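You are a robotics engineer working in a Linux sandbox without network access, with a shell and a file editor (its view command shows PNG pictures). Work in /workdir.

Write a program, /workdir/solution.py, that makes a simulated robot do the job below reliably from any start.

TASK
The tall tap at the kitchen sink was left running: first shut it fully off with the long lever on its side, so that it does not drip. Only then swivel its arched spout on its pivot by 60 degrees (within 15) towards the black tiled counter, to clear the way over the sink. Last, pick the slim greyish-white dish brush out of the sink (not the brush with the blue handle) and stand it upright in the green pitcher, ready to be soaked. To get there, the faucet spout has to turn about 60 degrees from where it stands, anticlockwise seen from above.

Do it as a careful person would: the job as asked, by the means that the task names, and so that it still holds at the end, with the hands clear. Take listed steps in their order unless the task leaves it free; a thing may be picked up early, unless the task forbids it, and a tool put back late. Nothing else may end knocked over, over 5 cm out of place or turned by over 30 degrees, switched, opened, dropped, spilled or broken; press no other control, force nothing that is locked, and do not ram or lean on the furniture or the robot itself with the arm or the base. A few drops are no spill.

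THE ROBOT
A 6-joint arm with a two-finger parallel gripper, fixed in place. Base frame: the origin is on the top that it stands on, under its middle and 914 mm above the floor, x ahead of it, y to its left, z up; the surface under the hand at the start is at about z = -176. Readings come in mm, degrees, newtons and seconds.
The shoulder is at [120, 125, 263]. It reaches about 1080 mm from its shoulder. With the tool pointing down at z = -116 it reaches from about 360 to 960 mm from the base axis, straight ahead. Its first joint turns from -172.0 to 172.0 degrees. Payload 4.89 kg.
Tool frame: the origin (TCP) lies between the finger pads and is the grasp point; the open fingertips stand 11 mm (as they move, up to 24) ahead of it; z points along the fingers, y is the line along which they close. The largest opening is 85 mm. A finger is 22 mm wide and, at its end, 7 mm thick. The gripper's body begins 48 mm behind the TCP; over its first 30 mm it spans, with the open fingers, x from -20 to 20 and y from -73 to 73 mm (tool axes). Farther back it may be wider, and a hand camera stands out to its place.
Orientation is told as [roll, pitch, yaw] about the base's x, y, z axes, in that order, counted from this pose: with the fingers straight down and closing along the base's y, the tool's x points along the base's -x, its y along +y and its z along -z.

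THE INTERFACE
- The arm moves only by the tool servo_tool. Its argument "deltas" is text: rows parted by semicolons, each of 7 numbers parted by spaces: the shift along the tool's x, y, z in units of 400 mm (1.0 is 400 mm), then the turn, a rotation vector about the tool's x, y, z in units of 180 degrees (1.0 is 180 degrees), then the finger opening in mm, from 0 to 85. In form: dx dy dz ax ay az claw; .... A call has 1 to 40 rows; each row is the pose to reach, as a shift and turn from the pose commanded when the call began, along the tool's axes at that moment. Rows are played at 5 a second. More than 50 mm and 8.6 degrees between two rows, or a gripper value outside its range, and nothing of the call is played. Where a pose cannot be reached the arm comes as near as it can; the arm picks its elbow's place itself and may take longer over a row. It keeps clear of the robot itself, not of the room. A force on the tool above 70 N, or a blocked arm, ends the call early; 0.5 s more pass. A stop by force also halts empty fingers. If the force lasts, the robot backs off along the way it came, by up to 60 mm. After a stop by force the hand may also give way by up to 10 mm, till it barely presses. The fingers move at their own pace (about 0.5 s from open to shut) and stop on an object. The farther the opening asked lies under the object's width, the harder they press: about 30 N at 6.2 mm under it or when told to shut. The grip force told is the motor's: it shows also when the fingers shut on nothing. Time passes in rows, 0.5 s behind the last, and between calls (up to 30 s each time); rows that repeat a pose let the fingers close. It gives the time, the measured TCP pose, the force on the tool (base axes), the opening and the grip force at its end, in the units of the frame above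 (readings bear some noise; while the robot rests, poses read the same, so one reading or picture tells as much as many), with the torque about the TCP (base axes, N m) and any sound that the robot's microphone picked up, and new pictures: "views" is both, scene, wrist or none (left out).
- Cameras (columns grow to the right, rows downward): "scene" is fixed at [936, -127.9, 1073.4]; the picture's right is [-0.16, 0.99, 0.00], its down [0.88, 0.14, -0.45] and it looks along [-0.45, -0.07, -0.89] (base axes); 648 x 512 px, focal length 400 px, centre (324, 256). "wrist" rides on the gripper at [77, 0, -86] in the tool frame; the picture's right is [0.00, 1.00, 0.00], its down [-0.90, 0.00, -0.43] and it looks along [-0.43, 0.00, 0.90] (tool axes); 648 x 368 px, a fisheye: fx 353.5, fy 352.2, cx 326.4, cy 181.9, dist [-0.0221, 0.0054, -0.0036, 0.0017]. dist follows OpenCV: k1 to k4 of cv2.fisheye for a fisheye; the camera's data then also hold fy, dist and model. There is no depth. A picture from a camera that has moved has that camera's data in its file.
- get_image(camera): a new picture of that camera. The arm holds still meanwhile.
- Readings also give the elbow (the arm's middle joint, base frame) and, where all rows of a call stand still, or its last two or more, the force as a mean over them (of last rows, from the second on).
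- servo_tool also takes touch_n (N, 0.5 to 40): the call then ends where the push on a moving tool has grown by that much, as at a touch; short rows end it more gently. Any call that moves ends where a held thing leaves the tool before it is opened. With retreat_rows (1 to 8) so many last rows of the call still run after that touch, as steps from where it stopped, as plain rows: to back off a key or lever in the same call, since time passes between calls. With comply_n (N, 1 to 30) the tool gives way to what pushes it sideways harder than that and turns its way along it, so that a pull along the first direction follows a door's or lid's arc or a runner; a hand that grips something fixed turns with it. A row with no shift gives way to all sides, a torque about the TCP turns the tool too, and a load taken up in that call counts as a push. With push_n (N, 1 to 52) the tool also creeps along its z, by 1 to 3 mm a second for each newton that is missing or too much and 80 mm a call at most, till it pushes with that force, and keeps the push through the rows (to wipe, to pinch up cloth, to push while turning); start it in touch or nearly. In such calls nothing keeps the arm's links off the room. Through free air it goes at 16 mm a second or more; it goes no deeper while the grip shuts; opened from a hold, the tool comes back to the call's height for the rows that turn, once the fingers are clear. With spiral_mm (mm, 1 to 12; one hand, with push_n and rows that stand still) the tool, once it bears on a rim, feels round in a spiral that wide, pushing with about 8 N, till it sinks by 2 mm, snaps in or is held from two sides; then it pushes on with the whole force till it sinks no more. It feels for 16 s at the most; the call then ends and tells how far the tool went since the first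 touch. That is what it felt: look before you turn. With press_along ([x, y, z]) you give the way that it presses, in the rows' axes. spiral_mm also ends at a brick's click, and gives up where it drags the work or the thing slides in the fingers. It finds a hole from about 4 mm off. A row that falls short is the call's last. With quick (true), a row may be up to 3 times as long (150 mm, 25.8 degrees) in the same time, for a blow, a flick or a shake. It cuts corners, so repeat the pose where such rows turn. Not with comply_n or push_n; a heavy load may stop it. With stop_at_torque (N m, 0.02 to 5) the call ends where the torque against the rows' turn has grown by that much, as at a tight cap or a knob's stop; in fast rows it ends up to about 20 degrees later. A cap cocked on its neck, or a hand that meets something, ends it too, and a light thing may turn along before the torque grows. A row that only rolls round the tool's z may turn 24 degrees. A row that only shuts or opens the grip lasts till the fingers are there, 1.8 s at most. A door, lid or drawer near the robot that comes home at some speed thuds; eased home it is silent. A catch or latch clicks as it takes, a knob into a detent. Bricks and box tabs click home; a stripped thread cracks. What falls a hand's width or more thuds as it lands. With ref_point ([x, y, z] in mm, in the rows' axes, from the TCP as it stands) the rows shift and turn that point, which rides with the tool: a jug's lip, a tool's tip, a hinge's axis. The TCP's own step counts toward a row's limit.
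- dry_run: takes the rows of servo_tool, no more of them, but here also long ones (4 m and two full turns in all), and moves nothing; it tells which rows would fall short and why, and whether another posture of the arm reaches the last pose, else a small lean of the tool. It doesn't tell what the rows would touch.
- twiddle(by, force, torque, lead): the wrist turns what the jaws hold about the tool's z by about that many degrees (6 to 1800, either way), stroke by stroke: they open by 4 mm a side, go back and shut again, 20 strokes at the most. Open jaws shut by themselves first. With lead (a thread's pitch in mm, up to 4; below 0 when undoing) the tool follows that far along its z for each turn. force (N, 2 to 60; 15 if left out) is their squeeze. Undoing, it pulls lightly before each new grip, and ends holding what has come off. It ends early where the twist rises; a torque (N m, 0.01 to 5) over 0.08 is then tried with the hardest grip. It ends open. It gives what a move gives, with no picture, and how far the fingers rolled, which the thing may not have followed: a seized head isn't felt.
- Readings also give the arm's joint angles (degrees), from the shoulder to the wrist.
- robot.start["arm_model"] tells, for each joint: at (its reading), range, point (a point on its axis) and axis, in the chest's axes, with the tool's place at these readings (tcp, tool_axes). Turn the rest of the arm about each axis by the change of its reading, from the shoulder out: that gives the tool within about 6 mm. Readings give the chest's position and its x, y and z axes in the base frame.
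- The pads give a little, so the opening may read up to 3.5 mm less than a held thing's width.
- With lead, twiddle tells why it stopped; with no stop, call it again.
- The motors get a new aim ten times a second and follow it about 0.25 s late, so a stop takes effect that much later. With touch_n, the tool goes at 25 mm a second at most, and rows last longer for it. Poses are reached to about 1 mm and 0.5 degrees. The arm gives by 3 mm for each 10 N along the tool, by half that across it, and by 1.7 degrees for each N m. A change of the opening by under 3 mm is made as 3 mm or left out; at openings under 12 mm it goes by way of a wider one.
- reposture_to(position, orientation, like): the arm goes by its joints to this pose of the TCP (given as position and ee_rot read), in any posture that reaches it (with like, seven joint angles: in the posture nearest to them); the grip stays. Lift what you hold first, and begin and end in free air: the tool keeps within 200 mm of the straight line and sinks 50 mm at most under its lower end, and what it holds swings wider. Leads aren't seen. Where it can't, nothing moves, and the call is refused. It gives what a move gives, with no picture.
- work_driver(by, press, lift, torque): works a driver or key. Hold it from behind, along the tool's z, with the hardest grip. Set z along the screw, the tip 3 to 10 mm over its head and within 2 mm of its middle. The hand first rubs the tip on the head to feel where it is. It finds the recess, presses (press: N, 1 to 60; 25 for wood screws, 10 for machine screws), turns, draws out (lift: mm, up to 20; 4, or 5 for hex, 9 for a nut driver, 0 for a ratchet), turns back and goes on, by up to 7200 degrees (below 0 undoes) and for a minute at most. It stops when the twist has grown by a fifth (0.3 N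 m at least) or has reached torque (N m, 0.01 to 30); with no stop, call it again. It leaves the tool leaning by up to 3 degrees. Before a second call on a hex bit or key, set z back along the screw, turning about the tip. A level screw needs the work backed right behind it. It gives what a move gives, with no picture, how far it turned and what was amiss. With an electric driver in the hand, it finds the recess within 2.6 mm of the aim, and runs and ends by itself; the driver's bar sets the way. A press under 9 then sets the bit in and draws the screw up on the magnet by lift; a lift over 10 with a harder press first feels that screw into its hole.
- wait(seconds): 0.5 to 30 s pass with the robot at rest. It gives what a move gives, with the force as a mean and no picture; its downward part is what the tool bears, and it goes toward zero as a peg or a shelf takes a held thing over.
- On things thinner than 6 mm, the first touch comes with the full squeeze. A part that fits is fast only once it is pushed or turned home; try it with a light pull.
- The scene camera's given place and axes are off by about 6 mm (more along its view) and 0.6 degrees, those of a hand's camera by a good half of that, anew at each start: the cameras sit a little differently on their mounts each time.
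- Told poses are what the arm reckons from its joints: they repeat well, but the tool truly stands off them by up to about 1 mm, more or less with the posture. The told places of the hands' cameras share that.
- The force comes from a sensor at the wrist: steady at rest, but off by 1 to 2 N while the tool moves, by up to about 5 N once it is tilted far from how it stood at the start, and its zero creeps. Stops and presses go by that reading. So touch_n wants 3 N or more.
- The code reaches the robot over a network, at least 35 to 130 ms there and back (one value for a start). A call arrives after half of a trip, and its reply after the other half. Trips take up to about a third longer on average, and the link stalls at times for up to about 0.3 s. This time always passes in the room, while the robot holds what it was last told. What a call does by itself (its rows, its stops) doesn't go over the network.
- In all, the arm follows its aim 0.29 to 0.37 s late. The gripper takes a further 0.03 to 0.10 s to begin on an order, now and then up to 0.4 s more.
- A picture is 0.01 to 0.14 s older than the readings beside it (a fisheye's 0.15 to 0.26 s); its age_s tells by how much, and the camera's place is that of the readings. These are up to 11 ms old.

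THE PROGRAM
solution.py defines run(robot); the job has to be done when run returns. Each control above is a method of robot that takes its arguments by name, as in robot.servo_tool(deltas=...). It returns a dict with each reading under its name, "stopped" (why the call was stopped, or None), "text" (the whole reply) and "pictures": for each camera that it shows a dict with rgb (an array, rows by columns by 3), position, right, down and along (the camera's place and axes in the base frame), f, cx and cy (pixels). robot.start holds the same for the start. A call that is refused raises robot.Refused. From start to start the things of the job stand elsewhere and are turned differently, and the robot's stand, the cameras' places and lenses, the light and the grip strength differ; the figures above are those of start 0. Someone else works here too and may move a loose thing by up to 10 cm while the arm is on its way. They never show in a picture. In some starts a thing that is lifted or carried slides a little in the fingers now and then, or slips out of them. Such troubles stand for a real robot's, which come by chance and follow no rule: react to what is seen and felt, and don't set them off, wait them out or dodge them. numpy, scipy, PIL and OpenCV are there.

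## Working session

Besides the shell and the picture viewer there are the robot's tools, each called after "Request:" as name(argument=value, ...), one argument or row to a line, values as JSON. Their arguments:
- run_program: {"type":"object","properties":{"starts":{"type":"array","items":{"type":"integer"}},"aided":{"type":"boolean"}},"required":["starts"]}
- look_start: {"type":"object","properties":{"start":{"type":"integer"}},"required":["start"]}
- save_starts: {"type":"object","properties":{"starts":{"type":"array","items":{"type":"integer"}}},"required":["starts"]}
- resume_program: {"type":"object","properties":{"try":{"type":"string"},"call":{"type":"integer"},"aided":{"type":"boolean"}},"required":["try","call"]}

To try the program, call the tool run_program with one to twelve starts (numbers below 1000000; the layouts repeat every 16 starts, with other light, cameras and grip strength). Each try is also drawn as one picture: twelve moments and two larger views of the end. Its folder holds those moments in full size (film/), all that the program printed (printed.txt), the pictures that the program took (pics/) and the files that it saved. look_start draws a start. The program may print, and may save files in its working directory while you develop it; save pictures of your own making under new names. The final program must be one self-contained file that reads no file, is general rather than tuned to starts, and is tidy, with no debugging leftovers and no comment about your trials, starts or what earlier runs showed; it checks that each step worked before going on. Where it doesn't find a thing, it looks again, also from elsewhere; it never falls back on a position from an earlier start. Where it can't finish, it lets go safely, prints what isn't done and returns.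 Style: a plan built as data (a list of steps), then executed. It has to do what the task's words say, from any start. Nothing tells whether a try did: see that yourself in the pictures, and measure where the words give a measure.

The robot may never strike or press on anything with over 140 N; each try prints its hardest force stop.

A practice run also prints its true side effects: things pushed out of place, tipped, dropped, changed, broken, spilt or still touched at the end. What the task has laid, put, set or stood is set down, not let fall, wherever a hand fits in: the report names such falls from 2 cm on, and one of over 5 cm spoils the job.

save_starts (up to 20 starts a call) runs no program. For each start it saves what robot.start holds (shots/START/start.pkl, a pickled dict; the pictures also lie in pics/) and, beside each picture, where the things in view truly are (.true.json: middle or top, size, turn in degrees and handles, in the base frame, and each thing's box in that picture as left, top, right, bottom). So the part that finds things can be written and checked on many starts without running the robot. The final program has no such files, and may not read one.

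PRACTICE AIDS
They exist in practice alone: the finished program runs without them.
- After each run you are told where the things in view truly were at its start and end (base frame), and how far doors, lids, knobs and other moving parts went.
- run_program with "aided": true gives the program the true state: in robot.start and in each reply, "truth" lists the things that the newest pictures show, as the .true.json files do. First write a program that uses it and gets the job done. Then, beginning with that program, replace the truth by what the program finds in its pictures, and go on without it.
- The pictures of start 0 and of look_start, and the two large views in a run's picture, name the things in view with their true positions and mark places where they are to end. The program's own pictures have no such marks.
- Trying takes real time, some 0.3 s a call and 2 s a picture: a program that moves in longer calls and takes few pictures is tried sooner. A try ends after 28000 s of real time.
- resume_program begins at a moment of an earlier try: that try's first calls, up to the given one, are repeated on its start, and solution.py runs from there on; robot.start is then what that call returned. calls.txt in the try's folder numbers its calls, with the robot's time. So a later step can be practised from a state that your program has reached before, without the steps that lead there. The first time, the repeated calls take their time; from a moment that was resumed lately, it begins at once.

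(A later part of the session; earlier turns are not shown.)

View /workdir/pics/m.png

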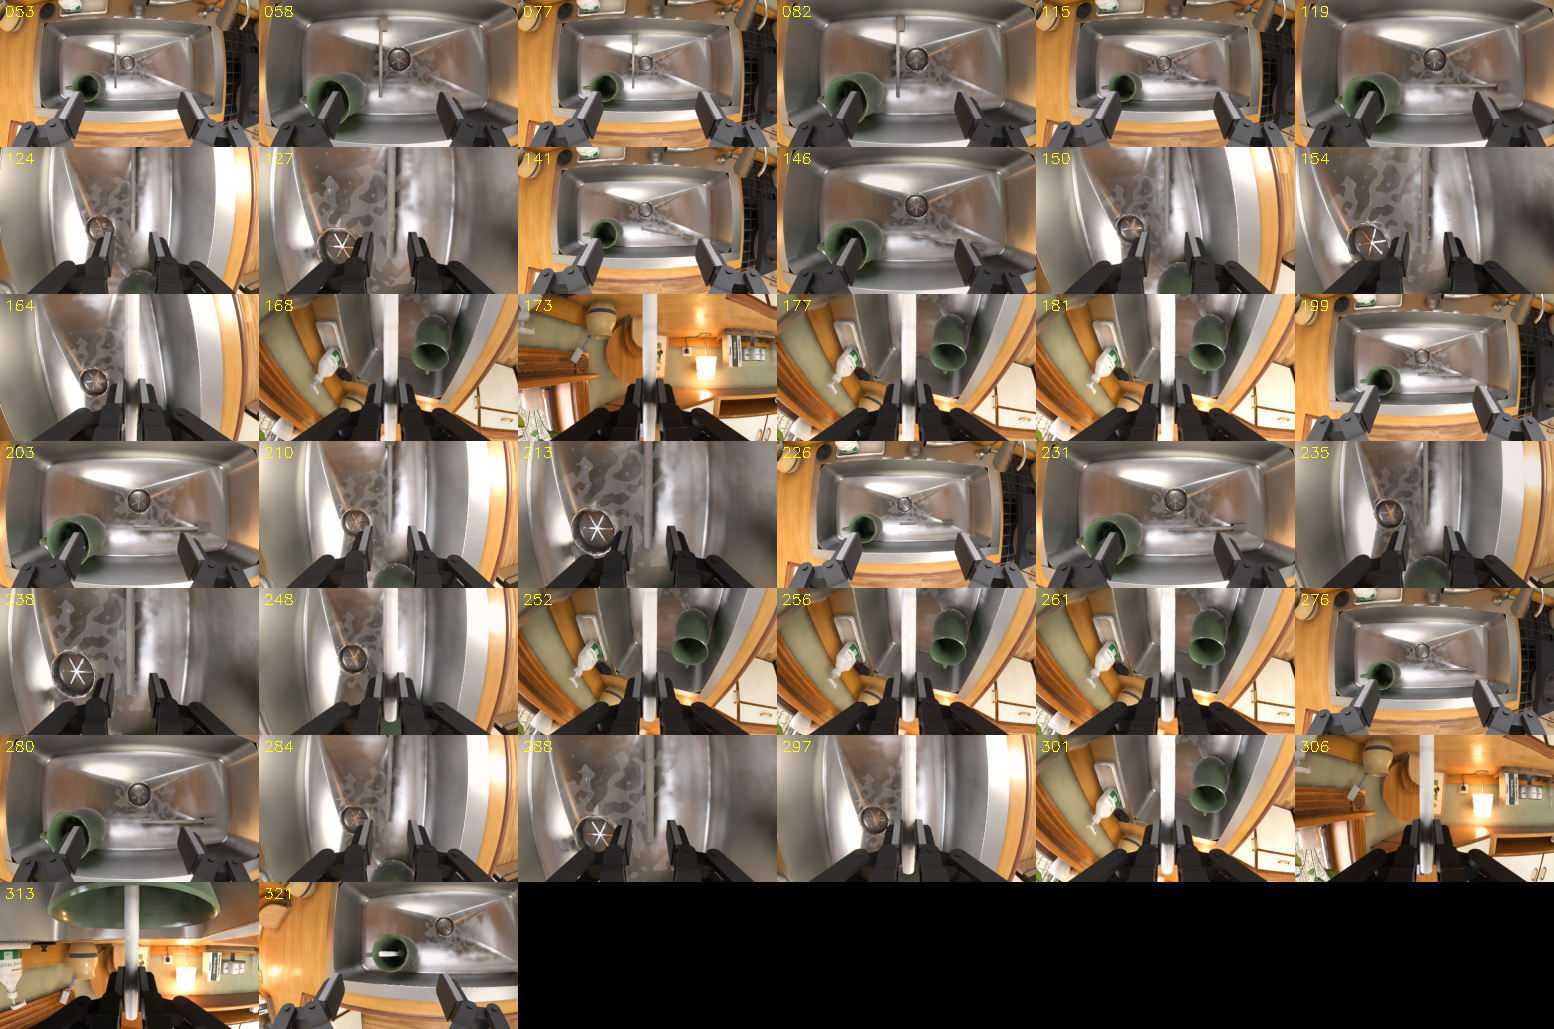

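```bash
cd /workdir && md5sum solution.py dev/final.py && wc -l solution.py && ls && ls dev dev/parts && sed -n 1,420p solution.py
```

```text
c4a45aa5d94e13721cf88ce352fe55ee  solution.py
c4a45aa5d94e13721cf88ce352fe55ee  dev/final.py
1411 solution.py
dev
pics
runs
shots
solution.py
start0
dev:
b1.py
b2.py
base.py
build.sh
cache.py
cands.pkl
chk.py
clear.py
close.pkl
close.py
close2.pkl
close2.py
d1.py
d2.py
d3.py
d4.py
data.pkl
data.py
dv.py
e1.py
e2.py
e3.py
e4.py
ed.py
exp.py
exp1.py
exp2.py
exp2b.py
exp3.py
fb.py
fin.py
final.py
h1.py
k0.pkl
kin.py
l1.py
l2.py
lib.py
logwrap.py
mc.py
mc2.py
mk.sh
o1.py
p1.py
parts
probe1.py
probe2.py
probe3.py
probe4.py
q1.py
quiet.py
r1.py
r2.py
r3.py
r4.py
r5.py
r6.py
r7.py
s1.py
sim.py
sm.sh
sol.py
sol_old.py
states.pkl
survey1.py
t1.py
t10.py
t11.py
t12.py
t13.py
t14.py
t15.py
t16.py
t17.py
t18.py
t2.py
t3.py
t4.py
t5.py
t6.py
t7.py
t8.py
t9.py
u1.py
v1.py
v2.py
v3.py
v4.py
v5.py
v6.py

dev/parts:
10_geometry.py
20_shapes.py
30_views.py
35_things.py
40_arm.py
50_motion.py
60_tap.py
70_brush.py
80_plan.py
"""Shuts the kitchen tap, swivels its spout aside and stands the dish brush, head down, in the green pitcher.

The sink is located in the pictures; everything else is then measured and planned in the sink's own frame.
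The job is a list of steps, each with its check (make_plan), and run() works through that list.
Lengths are in mm, angles in degrees and forces in newtons.
"""

from collections import namedtuple

import cv2
import numpy as np
from scipy.spatial.distance import cdist
from scipy.spatial.transform import Rotation

X, Y, Z = np.eye(3)
DOWN = np.diag([-1.0, 1.0, -1.0])


class Trouble(Exception):
    """A step could not be done or could not be confirmed."""


# ---------------------------------------------------------------- geometry

def unit(v):
    v = np.asarray(v, float)
    return v / np.maximum(np.linalg.norm(v, axis=-1, keepdims=True), 1e-9)


def spin(axis, degrees):
    """Rotation matrix about a unit axis."""
    return cv2.Rodrigues(np.asarray(axis, float) * np.radians(degrees))[0]


def turn_between(a, b):
    """Rotation vector (degrees, in the axes a) that takes the axes a to the axes b."""
    return Rotation.from_matrix(a.T @ b).as_rotvec(degrees=True)


def tool_axes(z, towards_x):
    """Tool axes with the fingers along z and the hand camera on the side of towards_x."""
    z = unit(z)
    x = unit(towards_x - np.dot(towards_x, z) * z)
    return np.stack([x, np.cross(z, x), z], axis=1)


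def heading(azimuth, dip=0.0):
    """Unit vector at an azimuth from x, dipping below the horizontal (degrees)."""
    a, d = np.radians([azimuth, dip])
    return np.array([np.cos(a) * np.cos(d), np.sin(a) * np.cos(d), -np.sin(d)])


def balls(knots, step=20.0):
    """Spheres (x, y, z, radius) along a tube given by its knots (x, y, z, radius)."""
    knots = np.asarray(knots, float)
    return np.vstack([np.linspace(a, b, int(np.linalg.norm((b - a)[:3]) / step) + 2)
                      for a, b in zip(knots, knots[1:])])


def placed(spheres, axes, origin):
    """Spheres or knots, turned by the axes and shifted to the origin."""
    spheres = np.asarray(spheres, float)
    return np.c_[spheres[:, :3] @ axes.T + origin, spheres[:, 3]]


# ---------------------------------------------------------------- shapes
# The shapes are given in the sink's own frame (mm): the origin lies under the spout's
# pivot, x runs along the wall away from the black tiles, y from the wall over the basin.

RIM_Z = 4.0
RIM = (-400.0, 437.0, -66.0, 449.0)          # steel top: x from, to, y from, to
BASIN = (-343.0, 399.0, 50.0, 407.0)         # its opening
TILES_X = -421.0
COUNTER_Y = 497.0
PLANTS_Y, PLANTS_Z = -5.0, 690.0             # how far the plants on the sill reach out and up
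DRAIN = np.array([30.0, 210.0, -186.0])
LEVER_PIVOT = np.array([0.0, 0.0, 75.0])     # the lever turns about x and is shut at 0 degrees
LEVER = np.array([(-28, 0, 0, 22), (-66, 0, -5, 23), (-129, 0, 9, 16), (-197, 0, 62, 8)])
ARCH_CENTRE, ARCH_RADIUS = np.array([0.0, 105.0, 295.0]), 105.0
SPOUT = np.array([(0, 0, 135, 13.5)]
                 + [(*(ARCH_CENTRE + ARCH_RADIUS * heading(-90, -arc)), 13.5) for arc in np.linspace(0, 155, 12)]
                 + [(0, 247, 232, 24)])
TAP_BODY = [(0, 0, 5, 30), (0, 0, 110, 28)]
SMALL_TAP = [(-296, -10, 0, 18), (-296, -10, 100, 8), (-296, -10, 235, 7), (-293, 15, 282, 7),
             (-289, 60, 296, 7), (-284, 110, 280, 7), (-280, 145, 232, 7)]
SOAP = [(265, -10, 5, 42), (270, -10, 145, 35)]
FIXTURES = np.vstack([balls(TAP_BODY), balls(SMALL_TAP, 10), balls(SOAP)])
FAR = 3000.0
BLOCKS = np.array([                                          # lowest and highest corner
    [(-FAR, BASIN[3] - 4, -FAR), (FAR, COUNTER_Y + 10, RIM_Z)],  # the counter round the basin
    [(-FAR, -FAR, -FAR), (FAR, BASIN[2] + 4, RIM_Z)],
    [(-FAR, -FAR, -FAR), (BASIN[0] + 4, COUNTER_Y + 10, RIM_Z)],
    [(BASIN[1] - 4, -FAR, -FAR), (FAR, FAR, RIM_Z)],
    [(-FAR, -FAR, -FAR), (FAR, -66, 102)],                   # backsplash
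    [(-FAR, -FAR, -FAR), (FAR, -78, FAR)],                   # wall and window
    [(-FAR, -FAR, 200), (FAR, -62, 310)],                    # moulding
    [(-FAR, -FAR, 280), (FAR, -20, 310)],                    # sill
    [(-FAR, -FAR, 310), (FAR, PLANTS_Y, PLANTS_Z)],          # its plants
])
BASIN_LID = np.array([[(-FAR, -FAR, -FAR), (FAR, COUNTER_Y, RIM_Z)]])    # covers whatever is in the basin


def lever_knots(angle):
    return placed(LEVER, spin(X, angle), LEVER_PIVOT)


def spout_knots(angle):
    return placed(SPOUT, spin(Z, angle), 0.0)


def in_basin(point):
    return BASIN[0] < point[0] < BASIN[1] and BASIN[2] < point[1] < BASIN[3]


def floor_height(points):
    """The basin's floor, which falls from its walls to the drain."""
    low, high = np.reshape(BASIN, (2, 2)).T
    way = points[..., :2] - DRAIN[:2]
    return DRAIN[2] + 10 * np.max(np.maximum(way / (high - DRAIN[:2]), way / (low - DRAIN[:2])), axis=-1)


PITCHER_BODY = [(0, 0, -40, 47), (0, 0, -105, 62), (0, 0, -130, 58)]
PITCHER_HANDLE = [(62, 0, -24, 8), (80, 0, -28, 8), (104, 0, -65, 8), (92, 0, -110, 8), (70, 0, -122, 8)]
PITCHER_RIM, PITCHER_TOP, PITCHER_FLOOR = 51.0, 4.0, -167.0
BRUSH_LENGTH, HEAD_LENGTH, ROD_RADIUS, HEAD_WIDTH, HEAD_OFFSET = 269.0, 54.0, 6.0, 27.0, 8.0


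# ---------------------------------------------------------------- pictures

class View:
    """One picture with its camera, and a mask of what the robot itself does not hide."""

    def __init__(self, name, picture, tool, robot_spheres):
        self.name, self.lens, self.tool = name, picture, tool
        self.origin = tool[0] + tool[1] @ CAMERA_IN_TOOL if name == "wrist" else np.array(picture["position"])
        self.axes = unit([picture["right"], picture["down"], picture["along"]]).T
        self.rgb = np.asarray(picture["rgb"], np.float32)
        red, green, blue = np.moveaxis(self.rgb, 2, 0)
        self.colour = np.dstack([(red + green + blue) / 3, red - blue, 2 * green - red - blue])
        self.free = np.zeros(red.shape, np.uint8)
        self.free[3:-3, 3:-3] = 1
        local = (robot_spheres[:, :3] - self.origin) @ self.axes
        for centre, radius in zip(local, robot_spheres[:, 3]):
            distance = np.linalg.norm(centre)
            if centre[2] > max(radius, 0.4 * distance):
                size = picture["f"] * (radius + 4) / (distance if name == "wrist" else centre[2])
                cv2.circle(self.free, np.int32(self.pixels(centre)), int(size) + 4, 0, -1)

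    def pixels(self, local):
        """Pixel places of points given in the camera's axes."""
        lens = self.lens
        x, y, z = np.moveaxis(local, -1, 0)
        if lens.get("model") == "fisheye":
            radius = np.hypot(x, y) + 1e-9
            angle = np.minimum(np.arctan2(radius, z), 1.4)
            scale = angle * np.polyval([*lens["dist"][::-1], 1.0], angle ** 2) / radius
        else:
            scale = 1 / np.maximum(z, 1.0)
        return np.stack([lens["cx"] + lens["f"] * x * scale,
                         lens["cy"] + lens.get("fy", lens["f"]) * y * scale], axis=-1)


def sample(image, pixels, border=cv2.BORDER_REPLICATE):
    """Values of an image at pixel places of any shape."""
    flat = np.clip(pixels.reshape(-1, 2), -1e4, 1e4).astype(np.float32)
    padded = np.vstack([flat, np.zeros((-len(flat) % 1024, 2), np.float32)]).reshape(-1, 1024, 2)
    values = cv2.remap(image, padded, None, cv2.INTER_LINEAR, borderMode=border)
    return values.reshape(-1, *image.shape[2:])[:len(flat)].reshape(pixels.shape[:-1] + image.shape[2:])


def flat_grid(x_from, x_to, y_from, y_to, step, z):
    """Points of a level plane, as rows along y and columns along x."""
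    xs, ys = np.meshgrid(np.arange(x_from, x_to, step), np.arange(y_from, y_to, step))
    return np.dstack([xs, ys, np.full(xs.shape, float(z))])


def tube_outline(knots, eye, step):
    """Points, tangents and outward normals of a tube's two edges as seen from the eye."""
    points, tangents, normals = [], [], []
    for a, b in zip(knots, knots[1:]):
        count = max(1, round(np.linalg.norm((b - a)[:3]) / step))
        middle = a + np.outer((np.arange(count) + 0.5) / count, b - a)
        side = unit(np.cross((b - a)[:3], middle[:, :3] - eye))
        for normal in (side, -side):
            points.append(middle[:, :3] + normal * middle[:, 3:])
            tangents.append(unit((b - a)[:3] + normal * (b - a)[3]))
            normals.append(normal)
    return np.vstack(points), np.vstack(tangents), np.vstack(normals)


def straight_outline(start, end, outward, step=25.0):
    """Points, tangents and outward normals of a straight edge."""
    start, end = np.array(start, float), np.array(end, float)
    points = np.linspace(start, end, int(np.linalg.norm(end - start) / step) + 1)
    return points, np.tile(unit(end - start), (len(points), 1)), np.tile(outward, (len(points), 1))


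def sink_edges():
    """The sink's straight edges, each with the change of colour expected across it."""
    x0, x1, _, y1 = RIM
    bx0, bx1, by0, by1 = BASIN
    warmer, either = (0.0, 1.0, 0.0), None
    return [
        (straight_outline((x0 + 15, y1, RIM_Z), (x1 - 15, y1, RIM_Z), Y), warmer),
        (straight_outline((x0, 40, RIM_Z), (x0, y1 - 15, RIM_Z), -X), warmer),
        (straight_outline((x1, 60, RIM_Z), (x1, y1 - 15, RIM_Z), X), warmer),
        (straight_outline((TILES_X, -40, 0), (TILES_X, COUNTER_Y - 20, 0), X), (0.5, 0.8, 0.0)),
        (straight_outline((bx0 + 50, by1, RIM_Z), (bx1 - 50, by1, RIM_Z), Y), either),
        (straight_outline((bx0 + 50, by0, RIM_Z), (bx1 - 50, by0, RIM_Z), -Y), either),
        (straight_outline((bx0, by0 + 50, RIM_Z), (bx0, by1 - 50, RIM_Z), -X), either),
        (straight_outline((bx1, by0 + 50, RIM_Z), (bx1, by1 - 50, RIM_Z), X), either),
    ]


def hand_camera_shift(views):
    """How far the hand camera sits from its told place, from the pads of the wide open fingers."""
    edges = []
    for side in (-1, 1):
        inner, steel, outer = side * 42.6, side * 43.9, side * 50.0
        edges += [straight_outline((11, steel, -23), (11, steel, 8), side * Y, 3),
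                  straight_outline((11, steel + side, -26.5), (11, outer - side, -26.5), Z, 1),
                  straight_outline((11, steel + side, 9.3), (11, outer - side, 9.3), Z, 1),
                  straight_outline((-11, inner, -22), (-11, inner, 6), -X, 3),
                  straight_outline((-6, inner, 11), (6, inner, 11), Z, 3)]
    points, _, normals = (np.vstack(part) for part in zip(*edges))
    shift = np.zeros(3)
    for reach, count in ((11, 23), (1.5, 13)):
        steps = np.linspace(-reach, reach, count)
        shifts = shift + np.stack(np.meshgrid(steps, steps, 1.6 * steps), axis=-1).reshape(-1, 1, 3)
        score = 0
        for view in views:
            tcp, axes = view.tool
            bright, dark = (sample(view.colour[..., 0].copy(), view.pixels(
                ((points + gap * normals) @ axes.T + tcp - view.origin) @ view.axes - shifts))
                for gap in (0.04 * reach + 0.35, -0.04 * reach - 0.35))
            score = score + np.tanh(np.abs(np.log((bright + 10) / (dark + 10))) * 2).mean(axis=1)
        shift = shifts[np.argmax(score), 0]
    return shift


class Kitchen:
    """Where the sink stands, how its tap is set and how the cameras sit on their mounts.

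    All of it is one vector, fitted to the edges seen in the pictures taken so far.
    """

    SINK, ANGLE = slice(0, 4), {"lever": 4, "spout": 5}         # the sink's x, y, z and yaw; the tap's angles
    MOUNT = {"wrist": slice(6, 12), "scene": slice(12, 18)}     # each camera's shift and tilt
    # How far each entry may lie from its first guess.
    SPREAD = np.array([50, 50, 3, 5, 10, 10] + [0.5, 0.5, 1] + [0.35] * 3 + [6, 6, 10] + [0.6] * 3)
    PADS = np.array([0.0, 35.0, 100.0])      # the hand camera's tilt is counted about the pads

    def __init__(self, x=0.0, y=0.0, yaw=0.0, hand_shift=(0.0, 0.0, 0.0)):
        self.state = np.r_[x, y, 0.0, yaw, 45.0, 0.0, hand_shift, np.zeros(9)]
        self.prior = self.state.copy()

    lever = property(lambda self: self.state[self.ANGLE["lever"]])
    spout = property(lambda self: self.state[self.ANGLE["spout"]])

    def frame(self, state=None):
        """Origin and axes of the sink's frame in the robot's base frame."""
        sink = (self.state if state is None else state)[self.SINK]
        return sink[:3], spin(Z, sink[3])

    def camera(self, view, state=None):
        """True place and axes of a view's camera in the sink's frame."""
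        state = self.state if state is None else state
        origin, axes = self.frame(state)
        error = state[self.MOUNT[view.name]]
        tilt = spin(error[3:], 1.0)
        shift = error[:3] + (self.PADS - tilt @ self.PADS if view.name == "wrist" else 0.0)
        return axes.T @ (view.origin + view.axes @ shift - origin), axes.T @ view.axes @ tilt

    def project(self, view, points, state=None):
        eye, axes = self.camera(view, state)
        return view.pixels((points - eye) @ axes)

    def seen(self, view, points, image=None):
        """What a view shows at these points, and whether it shows them at all."""
        pixels = self.project(view, points)
        free = sample(view.free, pixels, cv2.BORDER_CONSTANT) > 0
        return sample(view.colour if image is None else image, pixels), free

    def edge_strength(self, view, outline, change, reach):
        """Edge strength across each point of an outline, every half pixel within the reach."""
        points, tangents, normals = outline
        pixels = self.project(view, points)
        along = unit(self.project(view, points + tangents) - pixels)
        across = along[:, ::-1] * [1, -1]
        across *= np.sign(np.sum(across * (self.project(view, points + normals) - pixels), 1))[:, None]
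        offsets = np.arange(-reach - 1, reach + 1.25, 0.5)
        spots = (pixels[:, None, None] + across[:, None, None] * offsets[:, None, None]
                 + along[:, None, None] * np.arange(-3, 4, 1.5)[:, None])
        profile = sample(view.colour, spots).mean(axis=2)
        slope = profile[:, 4:] - profile[:, :-4]
        strength = (np.linalg.norm(slope * [0.6, 1.0, 1.2], axis=2) if change is None
                    else np.maximum(slope @ change, 0))
        free = sample(view.free, spots[:, [0, -1], 2], cv2.BORDER_CONSTANT).all(axis=1)
        return strength * free[:, None], offsets[2:-2], pixels, across, free

    def outlines(self, view, state, parts):
        """The named parts' outlines in a view, each with its change of colour."""
        eye = self.camera(view, state)[0]
        found = sink_edges() if "sink" in parts else []
        if "lever" in parts:
            found = found + [(tube_outline(lever_knots(state[self.ANGLE["lever"]])[1:], eye, 8.0), None)]
        if "spout" in parts:
            found = found + [(tube_outline(spout_knots(state[self.ANGLE["spout"]]), eye, 16.0), None)]
        return found

    def match(self, view, parts, reach):
        """The nearest strong edge for each outline point: pixel, direction and weight."""
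        rows = []
        for outline, change in self.outlines(view, self.state, parts):
            strength, offsets, pixels, across, free = self.edge_strength(view, outline, change, reach)
            best = np.argmax(strength * np.exp(-0.7 * (offsets / reach) ** 2), axis=1)
            near = np.abs(offsets - offsets[best][:, None]) <= 1.0
            peak = (strength * near) ** 3
            offset = peak @ offsets / (peak.sum(axis=1) + 1e-6)
            weight = np.clip((strength[np.arange(len(best)), best] - 5) / 20, 0, 1)
            rows.append(np.c_[pixels + across * offset[:, None], across, weight, free])
        return np.vstack(rows)

    def misfit(self, view, parts, matches, state):
        points = np.vstack([outline[0] for outline, _ in self.outlines(view, state, parts)])
        return np.sum((self.project(view, points, state) - matches[:, :2]) * matches[:, 2:4], axis=1)

    def fit(self, shown, reaches):
        """Fits the state to (view, parts) pairs; gives the share of the edges that agree."""
        for reach in reaches:
            matches = [self.match(view, parts, reach) for view, parts in shown]
            weight, free = np.vstack(matches)[:, 4:].T

            def misfits(state):
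                return np.concatenate([self.misfit(view, parts, m, state)
                                       for (view, parts), m in zip(shown, matches)])

            error = misfits(self.state)
            slopes = np.stack([(misfits(self.state + step) - error) * 100
                               for step in np.diag(self.SPREAD) / 100], axis=1)
            drift, change = (self.state - self.prior) / self.SPREAD, np.zeros(len(self.SPREAD))
            for scale in np.geomspace(reach / 2, max(0.7, reach / 6), 6):
                trust = 0.1 * weight / (1 + ((error + slopes @ change) / scale) ** 2) ** 2
                change = -np.linalg.solve(slopes.T * trust @ slopes + np.eye(len(change)),
                                          slopes.T * trust @ error + drift)
            self.state = self.state + change * self.SPREAD
        return np.sum(weight * (np.abs(error + slopes @ change) < 1.2)) / (free.sum() + 10)

    def measure_angle(self, view, part, angles):
        """The angle at which the lever's or the spout's outline fits a view best, and how clearly."""
        scores = []
        for angle in angles:
            state = self.state.copy()
            state[self.ANGLE[part]] = angle
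            (outline, _), = self.outlines(view, state, [part])
            strength, _, _, _, free = self.edge_strength(view, outline, None, 0.5)
            scores.append(np.tanh(strength.mean(axis=1) / 25).sum() / (free.sum() + 10))
        return angles[np.argmax(scores)], np.max(scores) - np.median(scores)


def search_sink(views):
    """The likeliest rough places (x, y, yaw) of grey steel framed by wood, with black tiles at one end."""
    step, size, half = 10.0, 1800, 700
    grid = flat_grid(-size, size, -size, size, step, RIM_Z)
    plain = Kitchen()
    wood, black, count = np.zeros((3, *grid.shape[:2]), np.float32)
    for view in views:
        colour, free = plain.seen(view, grid)
        warmth = colour[..., 1] / (colour[..., 0] + 25)
        wood += free * np.clip((warmth - 0.42) / 0.25, -1, 1)
        black += free * np.clip((60 - colour[..., 0]) / 25, -1, 1)
        count += free
    maps = np.dstack([wood, black]) / np.maximum(count, 1)[..., None]

    around, found = flat_grid(-half, half + 1, -half, half + 1, step, 0), []
    for yaw in range(-180, 180, 3):
        x, y, _ = np.moveaxis(around @ spin(Z, yaw), 2, 0)

        def inside(x0, x1, y0, y1):
            return ((x > x0) & (x < x1) & (y > y0) & (y < y1)).astype(np.float32)

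        steel = inside(*RIM)
        frame = inside(TILES_X, RIM[1] + 50, RIM[2] - 50, COUNTER_Y) - steel
        border = steel - inside(RIM[0] + 50, RIM[1] - 50, RIM[2] + 50, RIM[3] - 50)
        tiles = inside(TILES_X - 90, TILES_X, RIM[2], COUNTER_Y - 40)
        steel, frame, border, tiles = (part / part.sum() for part in (steel, frame, border, tiles))
        pattern = np.dstack([frame - (border + steel) / 2, (tiles - frame) / 3])
        _, score, _, (column, row) = cv2.minMaxLoc(cv2.matchTemplate(maps, pattern, cv2.TM_CCORR))
        found.append((score, column * step - size + half, row * step - size + half, yaw))
    return [place for _, *place in sorted(found, reverse=True)[:5]]


def locate_sink(views):
    """The kitchen fitted to these views, and the share of the sink's edges that they confirm."""
    shift, fits = hand_camera_shift([view for view in views if view.name == "wrist"]), []
    for place in search_sink(views):
        kitchen = Kitchen(*place, shift)
        fits.append((kitchen.fit([(view, ["sink"]) for view in views], (14, 10, 6, 4, 3)), kitchen))
    share, kitchen = max(fits, key=lambda fit: fit[0])
    return kitchen, share


# ---------------------------------------------------------------- the pitcher and the brush

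class Pitcher:
    """The green pitcher: where its axis stands, and spheres round it and its handle."""

    def __init__(self, centre, handle_turns):
        self.centre = np.array([*centre[:2], 0.0])
        rim = [(*((PITCHER_RIM - 7) * heading(a) + (PITCHER_TOP - 8) * Z), 9) for a in range(0, 360, 12)]
        handles = [placed(balls(PITCHER_HANDLE, 10), spin(Z, turn), 0.0) for turn in handle_turns]
        self.spheres = placed(np.vstack([rim, balls(PITCHER_BODY), *handles]), np.eye(3), self.centre)


def greenness(view):
    """From -1 to 1: how much greener each pixel is than steel or wood."""
    red, green, blue = np.moveaxis(cv2.GaussianBlur(view.rgb, (0, 0), 1.0), 2, 0)
    return np.clip(((green - np.maximum(red, blue)) / (green + 12) - 0.06) / 0.05, -1, 1)
```

```bash
cd /workdir && sed -n 420,900p solution.py
```

```text
def find_pitcher(kitchen, views):
    """The pitcher in the basin, found by its round green rim, or None if these views do not show it."""
    greens, ring = [greenness(view) for view in views], np.array([heading(a) for a in range(0, 360, 8)])
    centres = flat_grid(BASIN[0] + 50, BASIN[1] - 50, BASIN[2] + 50, BASIN[3] - 50, 4.0, PITCHER_TOP)
    for gap in (4.0, 2.2):
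        centres, edges, count = centres.reshape(-1, 1, 3), 0.0, 0.0
        for view, green in zip(views, greens):
            (inside, free), (outside, _) = (kitchen.seen(view, centres + (PITCHER_RIM + side) * ring)
                                            for side in (-gap, gap))
            change = np.linalg.norm((inside - outside) * [0.6, 1.0, 1.2], axis=2)
            on_pitcher = kitchen.seen(view, centres + (PITCHER_RIM - 5) * ring, green)[0] > 0
            edges = edges + np.sum(np.tanh(change / 25) * on_pitcher * free, axis=1)
            count = count + free.sum(axis=1)
        score = edges / np.maximum(count, 0.75 * len(ring))
        centre = centres[np.argmax(score), 0] * [1, 1, 0]
        centres = centre + flat_grid(-6, 6.1, -6, 6.1, 1.0, PITCHER_TOP)
    if score.max() < 0.45:
        return None

    turns = np.arange(0, 360, 6)
    handles = np.array([placed(balls(PITCHER_HANDLE, 6), spin(Z, turn), centre)[:, :3] for turn in turns])
    likely = np.ones(len(turns))
    for view, green in zip(views, greens):
        values, free = kitchen.seen(view, handles, cv2.dilate(green, np.ones((5, 5))))
        likely = np.minimum(likely, np.where(free, values, 1.0).mean(axis=1))
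    return Pitcher(centre, turns[likely > likely.max() - 0.3])


class Brush:
    """The brush as the line from the tail of its rod to the end of its head, which sits a little aside."""

    def __init__(self, tail, direction, aside):
        self.tail, self.direction, self.aside = np.asarray(tail, float), unit(direction), aside

    @classmethod
    def lying(cls, tail, direction, aside=np.zeros(3)):
        """The brush on the basin's floor, from its place and direction as seen from above."""
        tip = tail + BRUSH_LENGTH * direction
        tail, tip = (np.r_[end[:2], floor_height(end) + lift] for end, lift in ((tail, ROD_RADIUS), (tip, 12)))
        return cls(tail, tip - tail, aside)

    def carried_by(self, pose):
        """The brush, so far given in the frame of this pose, in the frame that the pose is given in."""
        position, axes = pose
        return Brush(position + axes @ self.tail, axes @ self.direction, axes @ self.aside)

    def at(self, distance):
        return self.tail + distance * self.direction

    @property
    def tip(self):
        return self.at(BRUSH_LENGTH) + self.aside

    @property
    def spheres(self):
        neck = BRUSH_LENGTH - HEAD_LENGTH
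        return np.vstack([balls([(*self.at(3), 6), (*self.at(neck), 6)], 10),
                          balls([(*self.at(neck + 10) + self.aside, 15), (*self.tip - 12 * self.direction, 15)], 10)])


def shade(view, blur=0.6):
    """The picture's brightness and tints in a form that does not depend on the light's strength."""
    colour = cv2.GaussianBlur(view.colour, (0, 0), blur)
    level = colour[..., :1] + 20
    return np.dstack([np.log(level), colour[..., 1:] / level * np.float32([0.5, 1.0])])


def brush_sightings(kitchen, view):
    """For each direction, the likeliest place of a brush lying in the basin, as pairs (score, brush).

    The view is redrawn as a map of the floor, which is searched for a long pair of edges with a box at one end.
    """
    step, margin = 1.5, 30
    grid = flat_grid(BASIN[0] - margin, BASIN[1] + margin, BASIN[2] - margin, BASIN[3] + margin, step, 0)
    grid[..., 2] = floor_height(grid) + 10
    floor, free = kitchen.seen(view, grid, shade(view, 0.9)[..., :2].copy())
    free &= kitchen.seen(view, grid, cv2.dilate(greenness(view), np.ones((5, 5))))[0] < 0.5
    dx, dy = (cv2.Sobel(floor, -1, *order) * np.float32(free / 8)[..., None] for order in ((1, 0), (0, 1)))
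    height, width = grid.shape[:2]
    neck, offsets, found = BRUSH_LENGTH - HEAD_LENGTH, (-HEAD_OFFSET, 0, HEAD_OFFSET), []

    def mean(image, long, wide):
        return cv2.blur(image, (round(long / step) | 1, round(wide / step) | 1))

    def at(image, along, across):
        return np.roll(image, (-round(across / step), -round(along / step)), axis=(0, 1))

    for angle in np.arange(0, 180, 1.5):
        cos, sin, _ = np.float32(heading(angle))
        size = np.int32([abs(cos) * width + sin * height, sin * width + abs(cos) * height])
        to_grid = np.array([[cos, -sin], [sin, cos]])
        to_grid = np.c_[to_grid, np.array([width, height]) / 2 - to_grid @ size / 2]
        sides, ends = (cv2.warpAffine(np.tanh(cv2.magnitude(*cv2.split(slope)) / 0.065), to_grid, tuple(size),
                                      flags=cv2.INTER_LINEAR | cv2.WARP_INVERSE_MAP)
                       for slope in (cos * dy - sin * dx, cos * dx + sin * dy))
        pair = np.minimum(at(sides, 0, ROD_RADIUS), at(sides, 0, -ROD_RADIUS))
        rod = mean(pair - 0.25 * (at(sides, 0, 13) + at(sides, 0, -13)) - 1.1 * mean(ends, 1, 6), neck - 8, 1)
        long_side, short_side = mean(sides, HEAD_LENGTH - 8, 3), mean(ends, 3, HEAD_WIDTH - 6)
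        box = ((at(long_side, 0, HEAD_WIDTH / 2) + at(long_side, 0, -HEAD_WIDTH / 2)
                + at(short_side, HEAD_LENGTH / 2, 0) + at(short_side, -HEAD_LENGTH / 2, 0)) / 4
               - mean(sides + ends, HEAD_LENGTH - 14, HEAD_WIDTH - 14))
        boxes = np.array([at(box, 0, offset) for offset in offsets])
        box, cut_off, goes_on = boxes.max(axis=0), mean(ends, 3, 7), mean(pair, 30, 1)
        for sign in (1, -1):
            head = at(box, sign * BRUSH_LENGTH / 2, 0)
            score = (np.minimum(rod, head) + 0.4 * (rod + head) + 0.2 * at(cut_off, -sign * neck / 2, 0)
                     - 0.25 * at(goes_on, -sign * (neck / 2 + 22), 0))
            _, top, _, (column, row) = cv2.minMaxLoc(score)
            middle = grid[0, 0] + np.r_[to_grid @ [column, row, 1] * step, 0]
            offset = offsets[np.argmax(boxes[:, row, (column + round(sign * BRUSH_LENGTH / 2 / step)) % size[0]])]
            brush = Brush.lying(middle - sign * neck / 2 * heading(angle), sign * heading(angle),
                                offset * heading(angle + 90))
            if in_basin(brush.tail) and in_basin(brush.tip):
                found.append((top, brush))
    return found


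def likeliest_brush(sightings):
    """The brush that the views agree on best, if any, and its lead over the best one elsewhere.

    Reflections in the steel look like a rod, too, but they wander from view to view.
    """
    seen = [(index, score, brush) for index, found in enumerate(sightings) for score, brush in found]
    if not seen:
        return None, 0.0
    views, scores, brushes = (np.array(column) for column in zip(*seen))
    ends = np.array([np.r_[brush.tail, brush.at(BRUSH_LENGTH)] for brush in brushes])
    apart = cdist(ends, ends)
    support = np.mean([np.max((apart < 20) * (views == view) * scores, axis=1) for view in set(views)], axis=0)
    best = np.argmax(support + 0.001 * scores)
    lead = support[best] - support[apart[best] > 60].max(initial=0.0)
    return (brushes[best], lead) if support[best] > 0.3 else (None, 0.0)


def rod_edges(kitchen, view, middles, directions):
    """The contrast at both edges of a rod that runs through these points."""
    side = unit(np.cross(directions, middles - kitchen.camera(view)[0]))
    sides = np.stack([side, -side], axis=-2)
    pixels, further = (kitchen.project(view, middles[..., None, :] + (ROD_RADIUS + more) * sides) for more in (0, 1))
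    image, across = shade(view), unit(further - pixels)
    return np.linalg.norm(sample(image, pixels + across) - sample(image, pixels - across), axis=-1)


def clearest_rod(kitchen, view, points, directions, stations):
    """Which of these lines is the rod's, and how clearly (0 to 1).

    Each line is given by a point and a direction; the stations are distances from that point.
    Unlike its mirror image in the steel, the rod keeps its colour along its length.
    """
    middles = points[:, None] + stations[:, None] * directions[:, None]
    edges = rod_edges(kitchen, view, middles, directions[:, None])
    colours = sample(shade(view), kitchen.project(view, middles))
    patchy = np.tanh(np.linalg.norm(colours[:, 3:] - colours[:, :-3], axis=2) / 0.1).mean(axis=1)
    best = np.argmax(np.mean(edges / (edges.max(axis=0) + 0.05), axis=(1, 2)) - 0.8 * patchy)
    return best, np.tanh(np.median(edges[best], axis=0) / 0.1).mean()


def combinations(*ranges):
    """All combinations of these values, as one column for each range."""
    return [grid.reshape(-1, 1) for grid in np.meshgrid(*ranges)]


def refind_lying_brush(kitchen, view, brush):
    """The brush from a close view of its tail half, or None if it no longer lies where it lay."""
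    across = unit(np.cross(Z, brush.direction))
    offsets, turns = combinations(np.arange(-12, 12.1, 0.5), np.radians(np.arange(-4, 4.1, 0.5)))
    points, directions = brush.at(70) + offsets * across, unit(brush.direction + turns * across)
    best, clarity = clearest_rod(kitchen, view, points, directions, np.arange(-50, 71, 4))
    brush = Brush(points[best] - 70 * directions[best], directions[best], brush.aside)
    distances = np.arange(-38, 38.1, 0.5)
    edges = np.tanh(rod_edges(kitchen, view, brush.at(distances[:, None]), brush.direction) / 0.1).mean(axis=1)
    begins = np.convolve(edges, np.repeat([1, -1], 30) / 30, "valid")
    tail = brush.at(distances[30 + np.argmax(begins)]) if begins.max() > 0.2 else brush.tail
    return Brush(tail, brush.direction, brush.aside) if clarity > 0.5 else None


def measure_held_brush(kitchen, view, pose, held):
    """The held brush in the tool's frame; the rod's width tells how far it has swung between the pads."""
    position, axes = pose
    length = -held.tail[0] / held.direction[0]
    offsets, swings, skews = combinations(np.arange(-1.5, 1.6, 0.25), np.radians(np.arange(-15, 60, 1.0)),
                                          np.arange(-0.03, 0.031, 0.005))
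    points, directions = held.at(length) * Z + offsets * Y, unit(np.cos(swings) * X + np.sin(swings) * Z + skews * Y)
    best, clarity = clearest_rod(kitchen, view, position + points @ axes.T, directions @ axes.T, np.arange(24, 86, 3))
    return Brush(points[best] - length * directions[best], directions[best], held.aside) if clarity > 0.6 else None


def mouth_is_at(kitchen, view, pitcher):
    """Whether a view from just above the rim shows the pitcher's mouth where it is expected."""
    ring = [pitcher.centre + 44 * heading(a) - depth * Z for a in range(0, 360, 5) for depth in (3, 12)]
    green, free = kitchen.seen(view, np.array(ring), greenness(view))
    return np.sum(free & (green > -0.9)) > 0.7 * max(free.sum(), 10)


def rod_stands_in(kitchen, view, pitcher):
    """Whether a view from above shows the white rod within the pitcher's dark mouth."""
    disc = flat_grid(-PITCHER_RIM, PITCHER_RIM, -PITCHER_RIM, PITCHER_RIM, 1.0, PITCHER_TOP).reshape(-1, 3)
    radius = np.hypot(*disc[:, :2].T)
    colour, free = kitchen.seen(view, pitcher.centre + disc)
    rim = np.median(colour[(radius > PITCHER_RIM - 7) & (radius < PITCHER_RIM - 2), 0])
    white = free & (colour[:, 0] > 1.3 * rim) & (colour[:, 2] < 0.15 * colour[:, 0])
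    return white[radius < PITCHER_RIM - 9].mean() > 0.015


# ---------------------------------------------------------------- the arm

WRIST_TO_TCP = 242.0
CAMERA_IN_TOOL = np.array([77.0, 0.0, -86.0])
CAMERA_AXES = tool_axes([-0.43, 0.0, 0.90], X)
STAND = np.vstack([balls([(-74, -162, 100, 24), (-74, -162, 1100, 24)], 30),
                   balls([(60, 0, 100, 75), (60, 0, 290, 65)], 40)])


def hand_spheres(opening, held=None):
    """The wrist, the gripper, its camera and the brush that it may hold, in the tool's frame."""
    half = opening / 2
    tip = 24 - 13 * (opening / 85) ** 2
    tubes = [[(0, 0, -262, 41), (0, 0, -100, 40), (0, 0, -72, 24)],
             [(40, 0, -118, 9), (83, 0, -100, 22)],
             [(-44, 0, -108, 19), (-44, 0, -84, 19)]]
    for side in (-1, 1):
        finger = [(35, -82, 8), (54.5 + 0.2 * half, -63 - 0.53 * half, 9), (half + 23, tip - 52, 9),
                  (half + 7, tip - 40, 7), (half + 6.5, tip - 10, 6.5), (half + 3.5, tip - 4, 4)]
        tubes += [[(edge, side * y, z, radius) for y, z, radius in finger] for edge in (-7, 7)]
        tubes.append([(0, side * 16, -72, 20), (0, side * (half + 10), tip - 52, 16)])
    return np.vstack([balls(tube, 12) for tube in tubes] + ([held.spheres] if held else []))


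class Arm:
    """Kinematics and rough shape of the arm in its usual posture (elbow up), in the base frame."""

    MOVING = [0, 1, 3, 4, 5, 6]
    EASY = np.array([(-180, 180), (-180, 180), (12, 180), (20, 250), (15, 140), (-180, 180)])    # clear of itself

    def __init__(self, start):
        model, chest = start["arm_model"], np.array(start["chest position"])
        limits, points, axes = (np.array(model[key], float)[self.MOVING] for key in ("range", "point", "axis"))
        self.lowest, self.highest = np.clip(limits + [3, -3], self.EASY[:, :1], self.EASY[:, 1:]).T
        self.base = points[0] + chest
        self.aside = (points[5] - points[0]) @ axes[1]
        self.upper, self.fore = np.linalg.norm(np.cross(np.diff(points[1:4], axis=0), axes[1]), axis=1)
        self.wrist = (points[4] - points[5]) @ axes[4]

    def chain(self, joints):
        """The elbow, the wrist's bend and centre (in the arm's plane), its normal and the tool's axes."""
        swing, lift, elbow, pitch, bend, roll = joints
        left, link = heading(swing + 90), heading(swing, lift + elbow - pitch)
        steps = [self.upper * heading(swing, lift - 90), self.fore * heading(swing, lift + elbow - 90),
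                 self.wrist * link]
        axes = tool_axes(spin(link, -bend) @ left, -link) @ spin(Z, roll)
        return self.base + np.cumsum(steps, axis=0), left, axes

    def forward(self, joints):
        points, left, axes = self.chain(joints)
        return points[2] + self.aside * left + WRIST_TO_TCP * axes[:, 2], axes

    def inverse(self, position, axes):
        """Joint angles for a pose, or None if it is out of easy reach."""
        x, _, z = axes.T
        centre = position - WRIST_TO_TCP * z - self.base
        swing = np.degrees(np.arctan2(centre[1], centre[0])
                           - np.arcsin(min(1.0, self.aside / np.hypot(*centre[:2]))))
        ahead, left = heading(swing), heading(swing + 90)
        link = unit(np.cross(z, left))
        out, up = (centre - self.wrist * link) @ np.c_[ahead, Z]
        elbow = np.arccos(np.clip((out ** 2 + up ** 2 - self.upper ** 2 - self.fore ** 2)
                                  / (2 * self.upper * self.fore), -1, 1))
        lift = np.arctan2(out, up) - np.arctan2(self.fore * np.sin(elbow), self.upper + self.fore * np.cos(elbow))
        pitch = (lift + elbow - np.arctan2(-link[2], link @ ahead) + 1.3) % (2 * np.pi) - 1.3
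        roll = np.arctan2(np.cross(x, link) @ z, -link @ x)
        joints = np.r_[swing, np.degrees([lift, elbow, pitch, np.arccos(z @ left), roll])]
        return joints if np.all((joints > self.lowest) & (joints < self.highest)) else None

    def links(self, joints):
        """Spheres round the links: the upper arm with the elbow, and the forearm with the wrist."""
        (elbow, bend, centre), left, _ = self.chain(joints)
        extra = (centre - bend) / 10

        def link(a, b, radius, count):
            return np.c_[a + np.outer(np.linspace(0, 1, count), b - a), np.full(count, radius)]

        upper = [link(self.base + 138 * left, elbow + 138 * left, 58, 10), link(elbow + 147 * left, elbow, 60, 5)]
        lower = [link(elbow, bend - 22 * left, 50, 20), link(bend, bend + 127 * left, 41, 8),
                 link(bend - extra + self.aside * left, centre + extra + self.aside * left, 41, 7)]
        return np.vstack(upper), np.vstack(lower)


# ---------------------------------------------------------------- moving and looking
# A pose is a pair (position, axes). The poses below are in the sink's frame.

def gaps_to_blocks(spheres, blocks):
    outside = np.maximum(blocks[:, 0] - spheres[:, None, :3], spheres[:, None, :3] - blocks[:, 1])
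    distance = np.linalg.norm(np.maximum(outside, 0), axis=2) + np.minimum(outside.max(axis=2), 0)
    return np.min(distance - spheres[:, 3:], axis=0)


def gap_between(spheres, others):
    return np.min(cdist(spheres[:, :3], others[:, :3]) - spheres[:, 3:] - others[:, 3], initial=FAR)


def span(start, end):
    """How far two poses lie apart in mm, with a degree counted as 5 mm."""
    return max(np.linalg.norm(end[0] - start[0]), 5 * np.linalg.norm(turn_between(start[1], end[1])))


def between(start, end, step):
    """Poses on the straight way from one pose to another, the first left out."""
    rotation, count = turn_between(start[1], end[1]), int(span(start, end) / step) + 1
    return [(start[0] + (end[0] - start[0]) * part, start[1] @ spin(rotation, part))
            for part in np.arange(1, count + 1) / count]


def through(stops, step):
    """Poses on the straight ways from stop to stop."""
    return [stops[0]] + [pose for a, b in zip(stops, stops[1:]) for pose in between(a, b, step)]


def shifted(pose, shift):
    return pose[0] + shift, pose[1]


def backed(pose, distance):
    return shifted(pose, -distance * pose[1][:, 2])


def looking(eye, target, camera_side):
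    """The pose that puts the hand camera at the eye, aimed at the target."""
    axes = tool_axes(np.subtract(target, eye), np.asarray(camera_side, float)) @ CAMERA_AXES.T
    return eye - axes @ CAMERA_IN_TOOL, axes


class Rig:
    """The robot in the kitchen: what is known of the room, moves that keep clear of it, and pictures."""

    def __init__(self, robot):
        self.robot, self.reading, self.arm = robot, robot.start, Arm(robot.start)
        self.opening, self.aim = 85.0, self.tool     # as last commanded
        self.first_views = [self.view(name, picture) for name, picture in robot.start["pictures"].items()]
        self.kitchen, self.agreement = Kitchen(), 0.0
        self.spout_start = self.pitcher = None
        self.brush = None                            # as it lies in the basin
        self.held = None                             # the brush in the tool's frame
        self.standing = False                        # whether the brush was seen standing in the pitcher

    @property
    def joints(self):
        return np.array(self.reading["joint angles"])[Arm.MOVING]

    @property
    def tool(self):
        """The tool's pose in the base frame."""
        turn = Rotation.from_euler("xyz", self.reading["ee_rot"], degrees=True).as_matrix()
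        return np.array(self.reading["position"], float), turn @ DOWN

    @property
    def pose(self):
        return self.from_base(self.tool)

    def from_base(self, pose):
        origin, frame = self.kitchen.frame()
        return frame.T @ (pose[0] - origin), frame.T @ pose[1]

    def to_base(self, pose):
        origin, frame = self.kitchen.frame()
        return frame @ pose[0] + origin, frame @ pose[1]

    def solve(self, pose):
        return self.arm.inverse(*self.to_base(pose))

    def view(self, name, picture, held=None):
        position, axes = self.tool
        hand = placed(hand_spheres(self.reading["opening"], held), axes, position)
        return View(name, picture, self.tool, np.vstack([hand, *self.arm.links(self.joints), STAND]))

    def look(self, name="wrist"):
        """A new picture, taken once the arm has come to rest."""
        self.wait()
        return self.view(name, self.robot.get_image(camera=name)["pictures"][name], self.held)

    def gaps(self, poses, opening=None, touching=None, load=None, over_basin=False):
        """Pose by pose, the gap to each part of the room; the hand may meet the part that it is touching."""
        origin, frame = self.kitchen.frame()
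        hand, nothing = hand_spheres(self.opening if opening is None else opening, load), np.zeros((0, 4))
        brush = load.spheres if load else nothing
        blocks = np.vstack([BLOCKS, BASIN_LID]) if over_basin else BLOCKS
        things = {"fixtures": FIXTURES, "spout": balls(spout_knots(self.kitchen.spout), 10),
                  "lever": balls(lever_knots(self.kitchen.lever), 10),
                  "stand": placed(STAND, frame.T, -frame.T @ origin),
                  "pitcher": self.pitcher.spheres if self.pitcher else nothing}
        before = None
        for position, axes in poses:
            joints = self.solve((position, axes))
            if joints is None or before is not None and np.abs(joints - before).max() > 120:
                yield np.array([-np.inf])
                return
            upper, lower = (placed(part, frame.T, -frame.T @ origin) for part in self.arm.links(joints))
            limb, before = np.vstack([lower, placed(hand, axes, position)]), joints
            yield np.r_[gaps_to_blocks(limb, blocks), gap_between(upper, things["spout"]),
                        gap_between(placed(brush, axes, position), things["pitcher"]),
                        [gap_between(lower if name == touching else limb, thing) for name, thing in things.items()]]

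    def clearance(self, poses, needed=0.0, give_up=-np.inf, **how):
        """By how much the gaps on the way through these poses exceed the needed ones, at the least."""
        least = np.inf
        for gaps in self.gaps(poses, **how):
            least = min(least, np.min(gaps - needed))
            if least <= give_up:
                break
        return least

    def roomiest(self, options, way_of, wanted, least=3.0, allowed=lambda option: True, **how):
        """The first option whose way has the wanted gap, or else the one with the widest; None if none has room."""
        best, widest = None, least
        for option in options:
            gap = self.clearance(way_of(option), give_up=widest, **how)
            if gap > widest and allowed(option):
                best, widest = option, gap
            if widest >= wanted:
                break
        return best

    def deltas(self, poses):
        """Poses as rows of shifts and turns from the commanded pose; the turns run on past half a circle."""
        (origin, frame), rows, last = self.from_base(self.aim), [], np.zeros(3)
        for position, axes in poses:
            turn = turn_between(frame, axes)
            last = min(turn, turn - 360 * unit(turn), key=lambda option: np.linalg.norm(option - last))
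            rows.append(np.r_[frame.T @ (position - origin) / 400, last / 180, self.opening])
        return "; ".join(" ".join(f"{value:.6f}" for value in row) for row in rows)

    def reaches(self, way):
        """Whether the robot would follow this way from where it is, without the arm meeting its own stand."""
        return not self.robot.dry_run(deltas=self.deltas(way[:40])).get("would fall short")

    def play(self, poses, opening=None, **options):
        """Plays poses as rows, one call's worth at a time; gives the reason of a stop, if any."""
        self.opening = self.opening if opening is None else opening
        poses = [*poses, poses[-1]]
        for first in range(0, len(poses), 40):
            part = poses[first:first + 40]
            self.reading = self.robot.servo_tool(deltas=self.deltas(part), **options)
            if self.reading["stopped"] or np.linalg.norm(self.pose[0] - part[-1][0]) > 20:
                self.aim = self.tool
                return self.reading["stopped"] or "it fell short"
            self.aim = self.to_base(part[-1])
        return None

    def wait(self):
        self.reading = self.robot.wait(seconds=0.5)

    def set_opening(self, opening):
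        """Moves the fingers alone, and gives the opening at which they come to rest."""
        self.play([self.from_base(self.aim)] * 3, opening)
        return self.reading["opening"]

    def follow(self, way, opening=None):
        """Plays a way through free air, and checks that the hand got to its end."""
        stopped = self.play(way, opening)
        if not stopped and np.linalg.norm(self.pose[0] - way[-1][0]) > 1.5:
            self.wait()
            self.aim = self.tool
            if np.linalg.norm(self.pose[0] - way[-1][0]) > 1.5:
                stopped = self.play(way[-1:])
        if stopped or np.linalg.norm(self.pose[0] - way[-1][0]) > 6:
            raise Trouble(f"the hand did not get where it was sent ({stopped or 'it fell short'})")

    def move(self, *goals, step=25.0):
        """Moves through free air along straight lines."""
        self.follow(through([self.pose, *goals], step)[1:])

    def feel(self, *goals, step, force):
        """Moves along straight lines until the tool is pushed with that force; tells whether it was."""
        return bool(self.play(through([self.pose, *goals], step)[1:], touch_n=force))

    def rise(self):
        """Lifts the hand and what it holds straight out of the basin."""
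        position, axes = self.pose
        hand = placed(hand_spheres(self.opening, self.held), axes, position)
        missing = RIM_Z + 35 - np.min(hand[:, 2] - hand[:, 3])
        if missing > 15:
```

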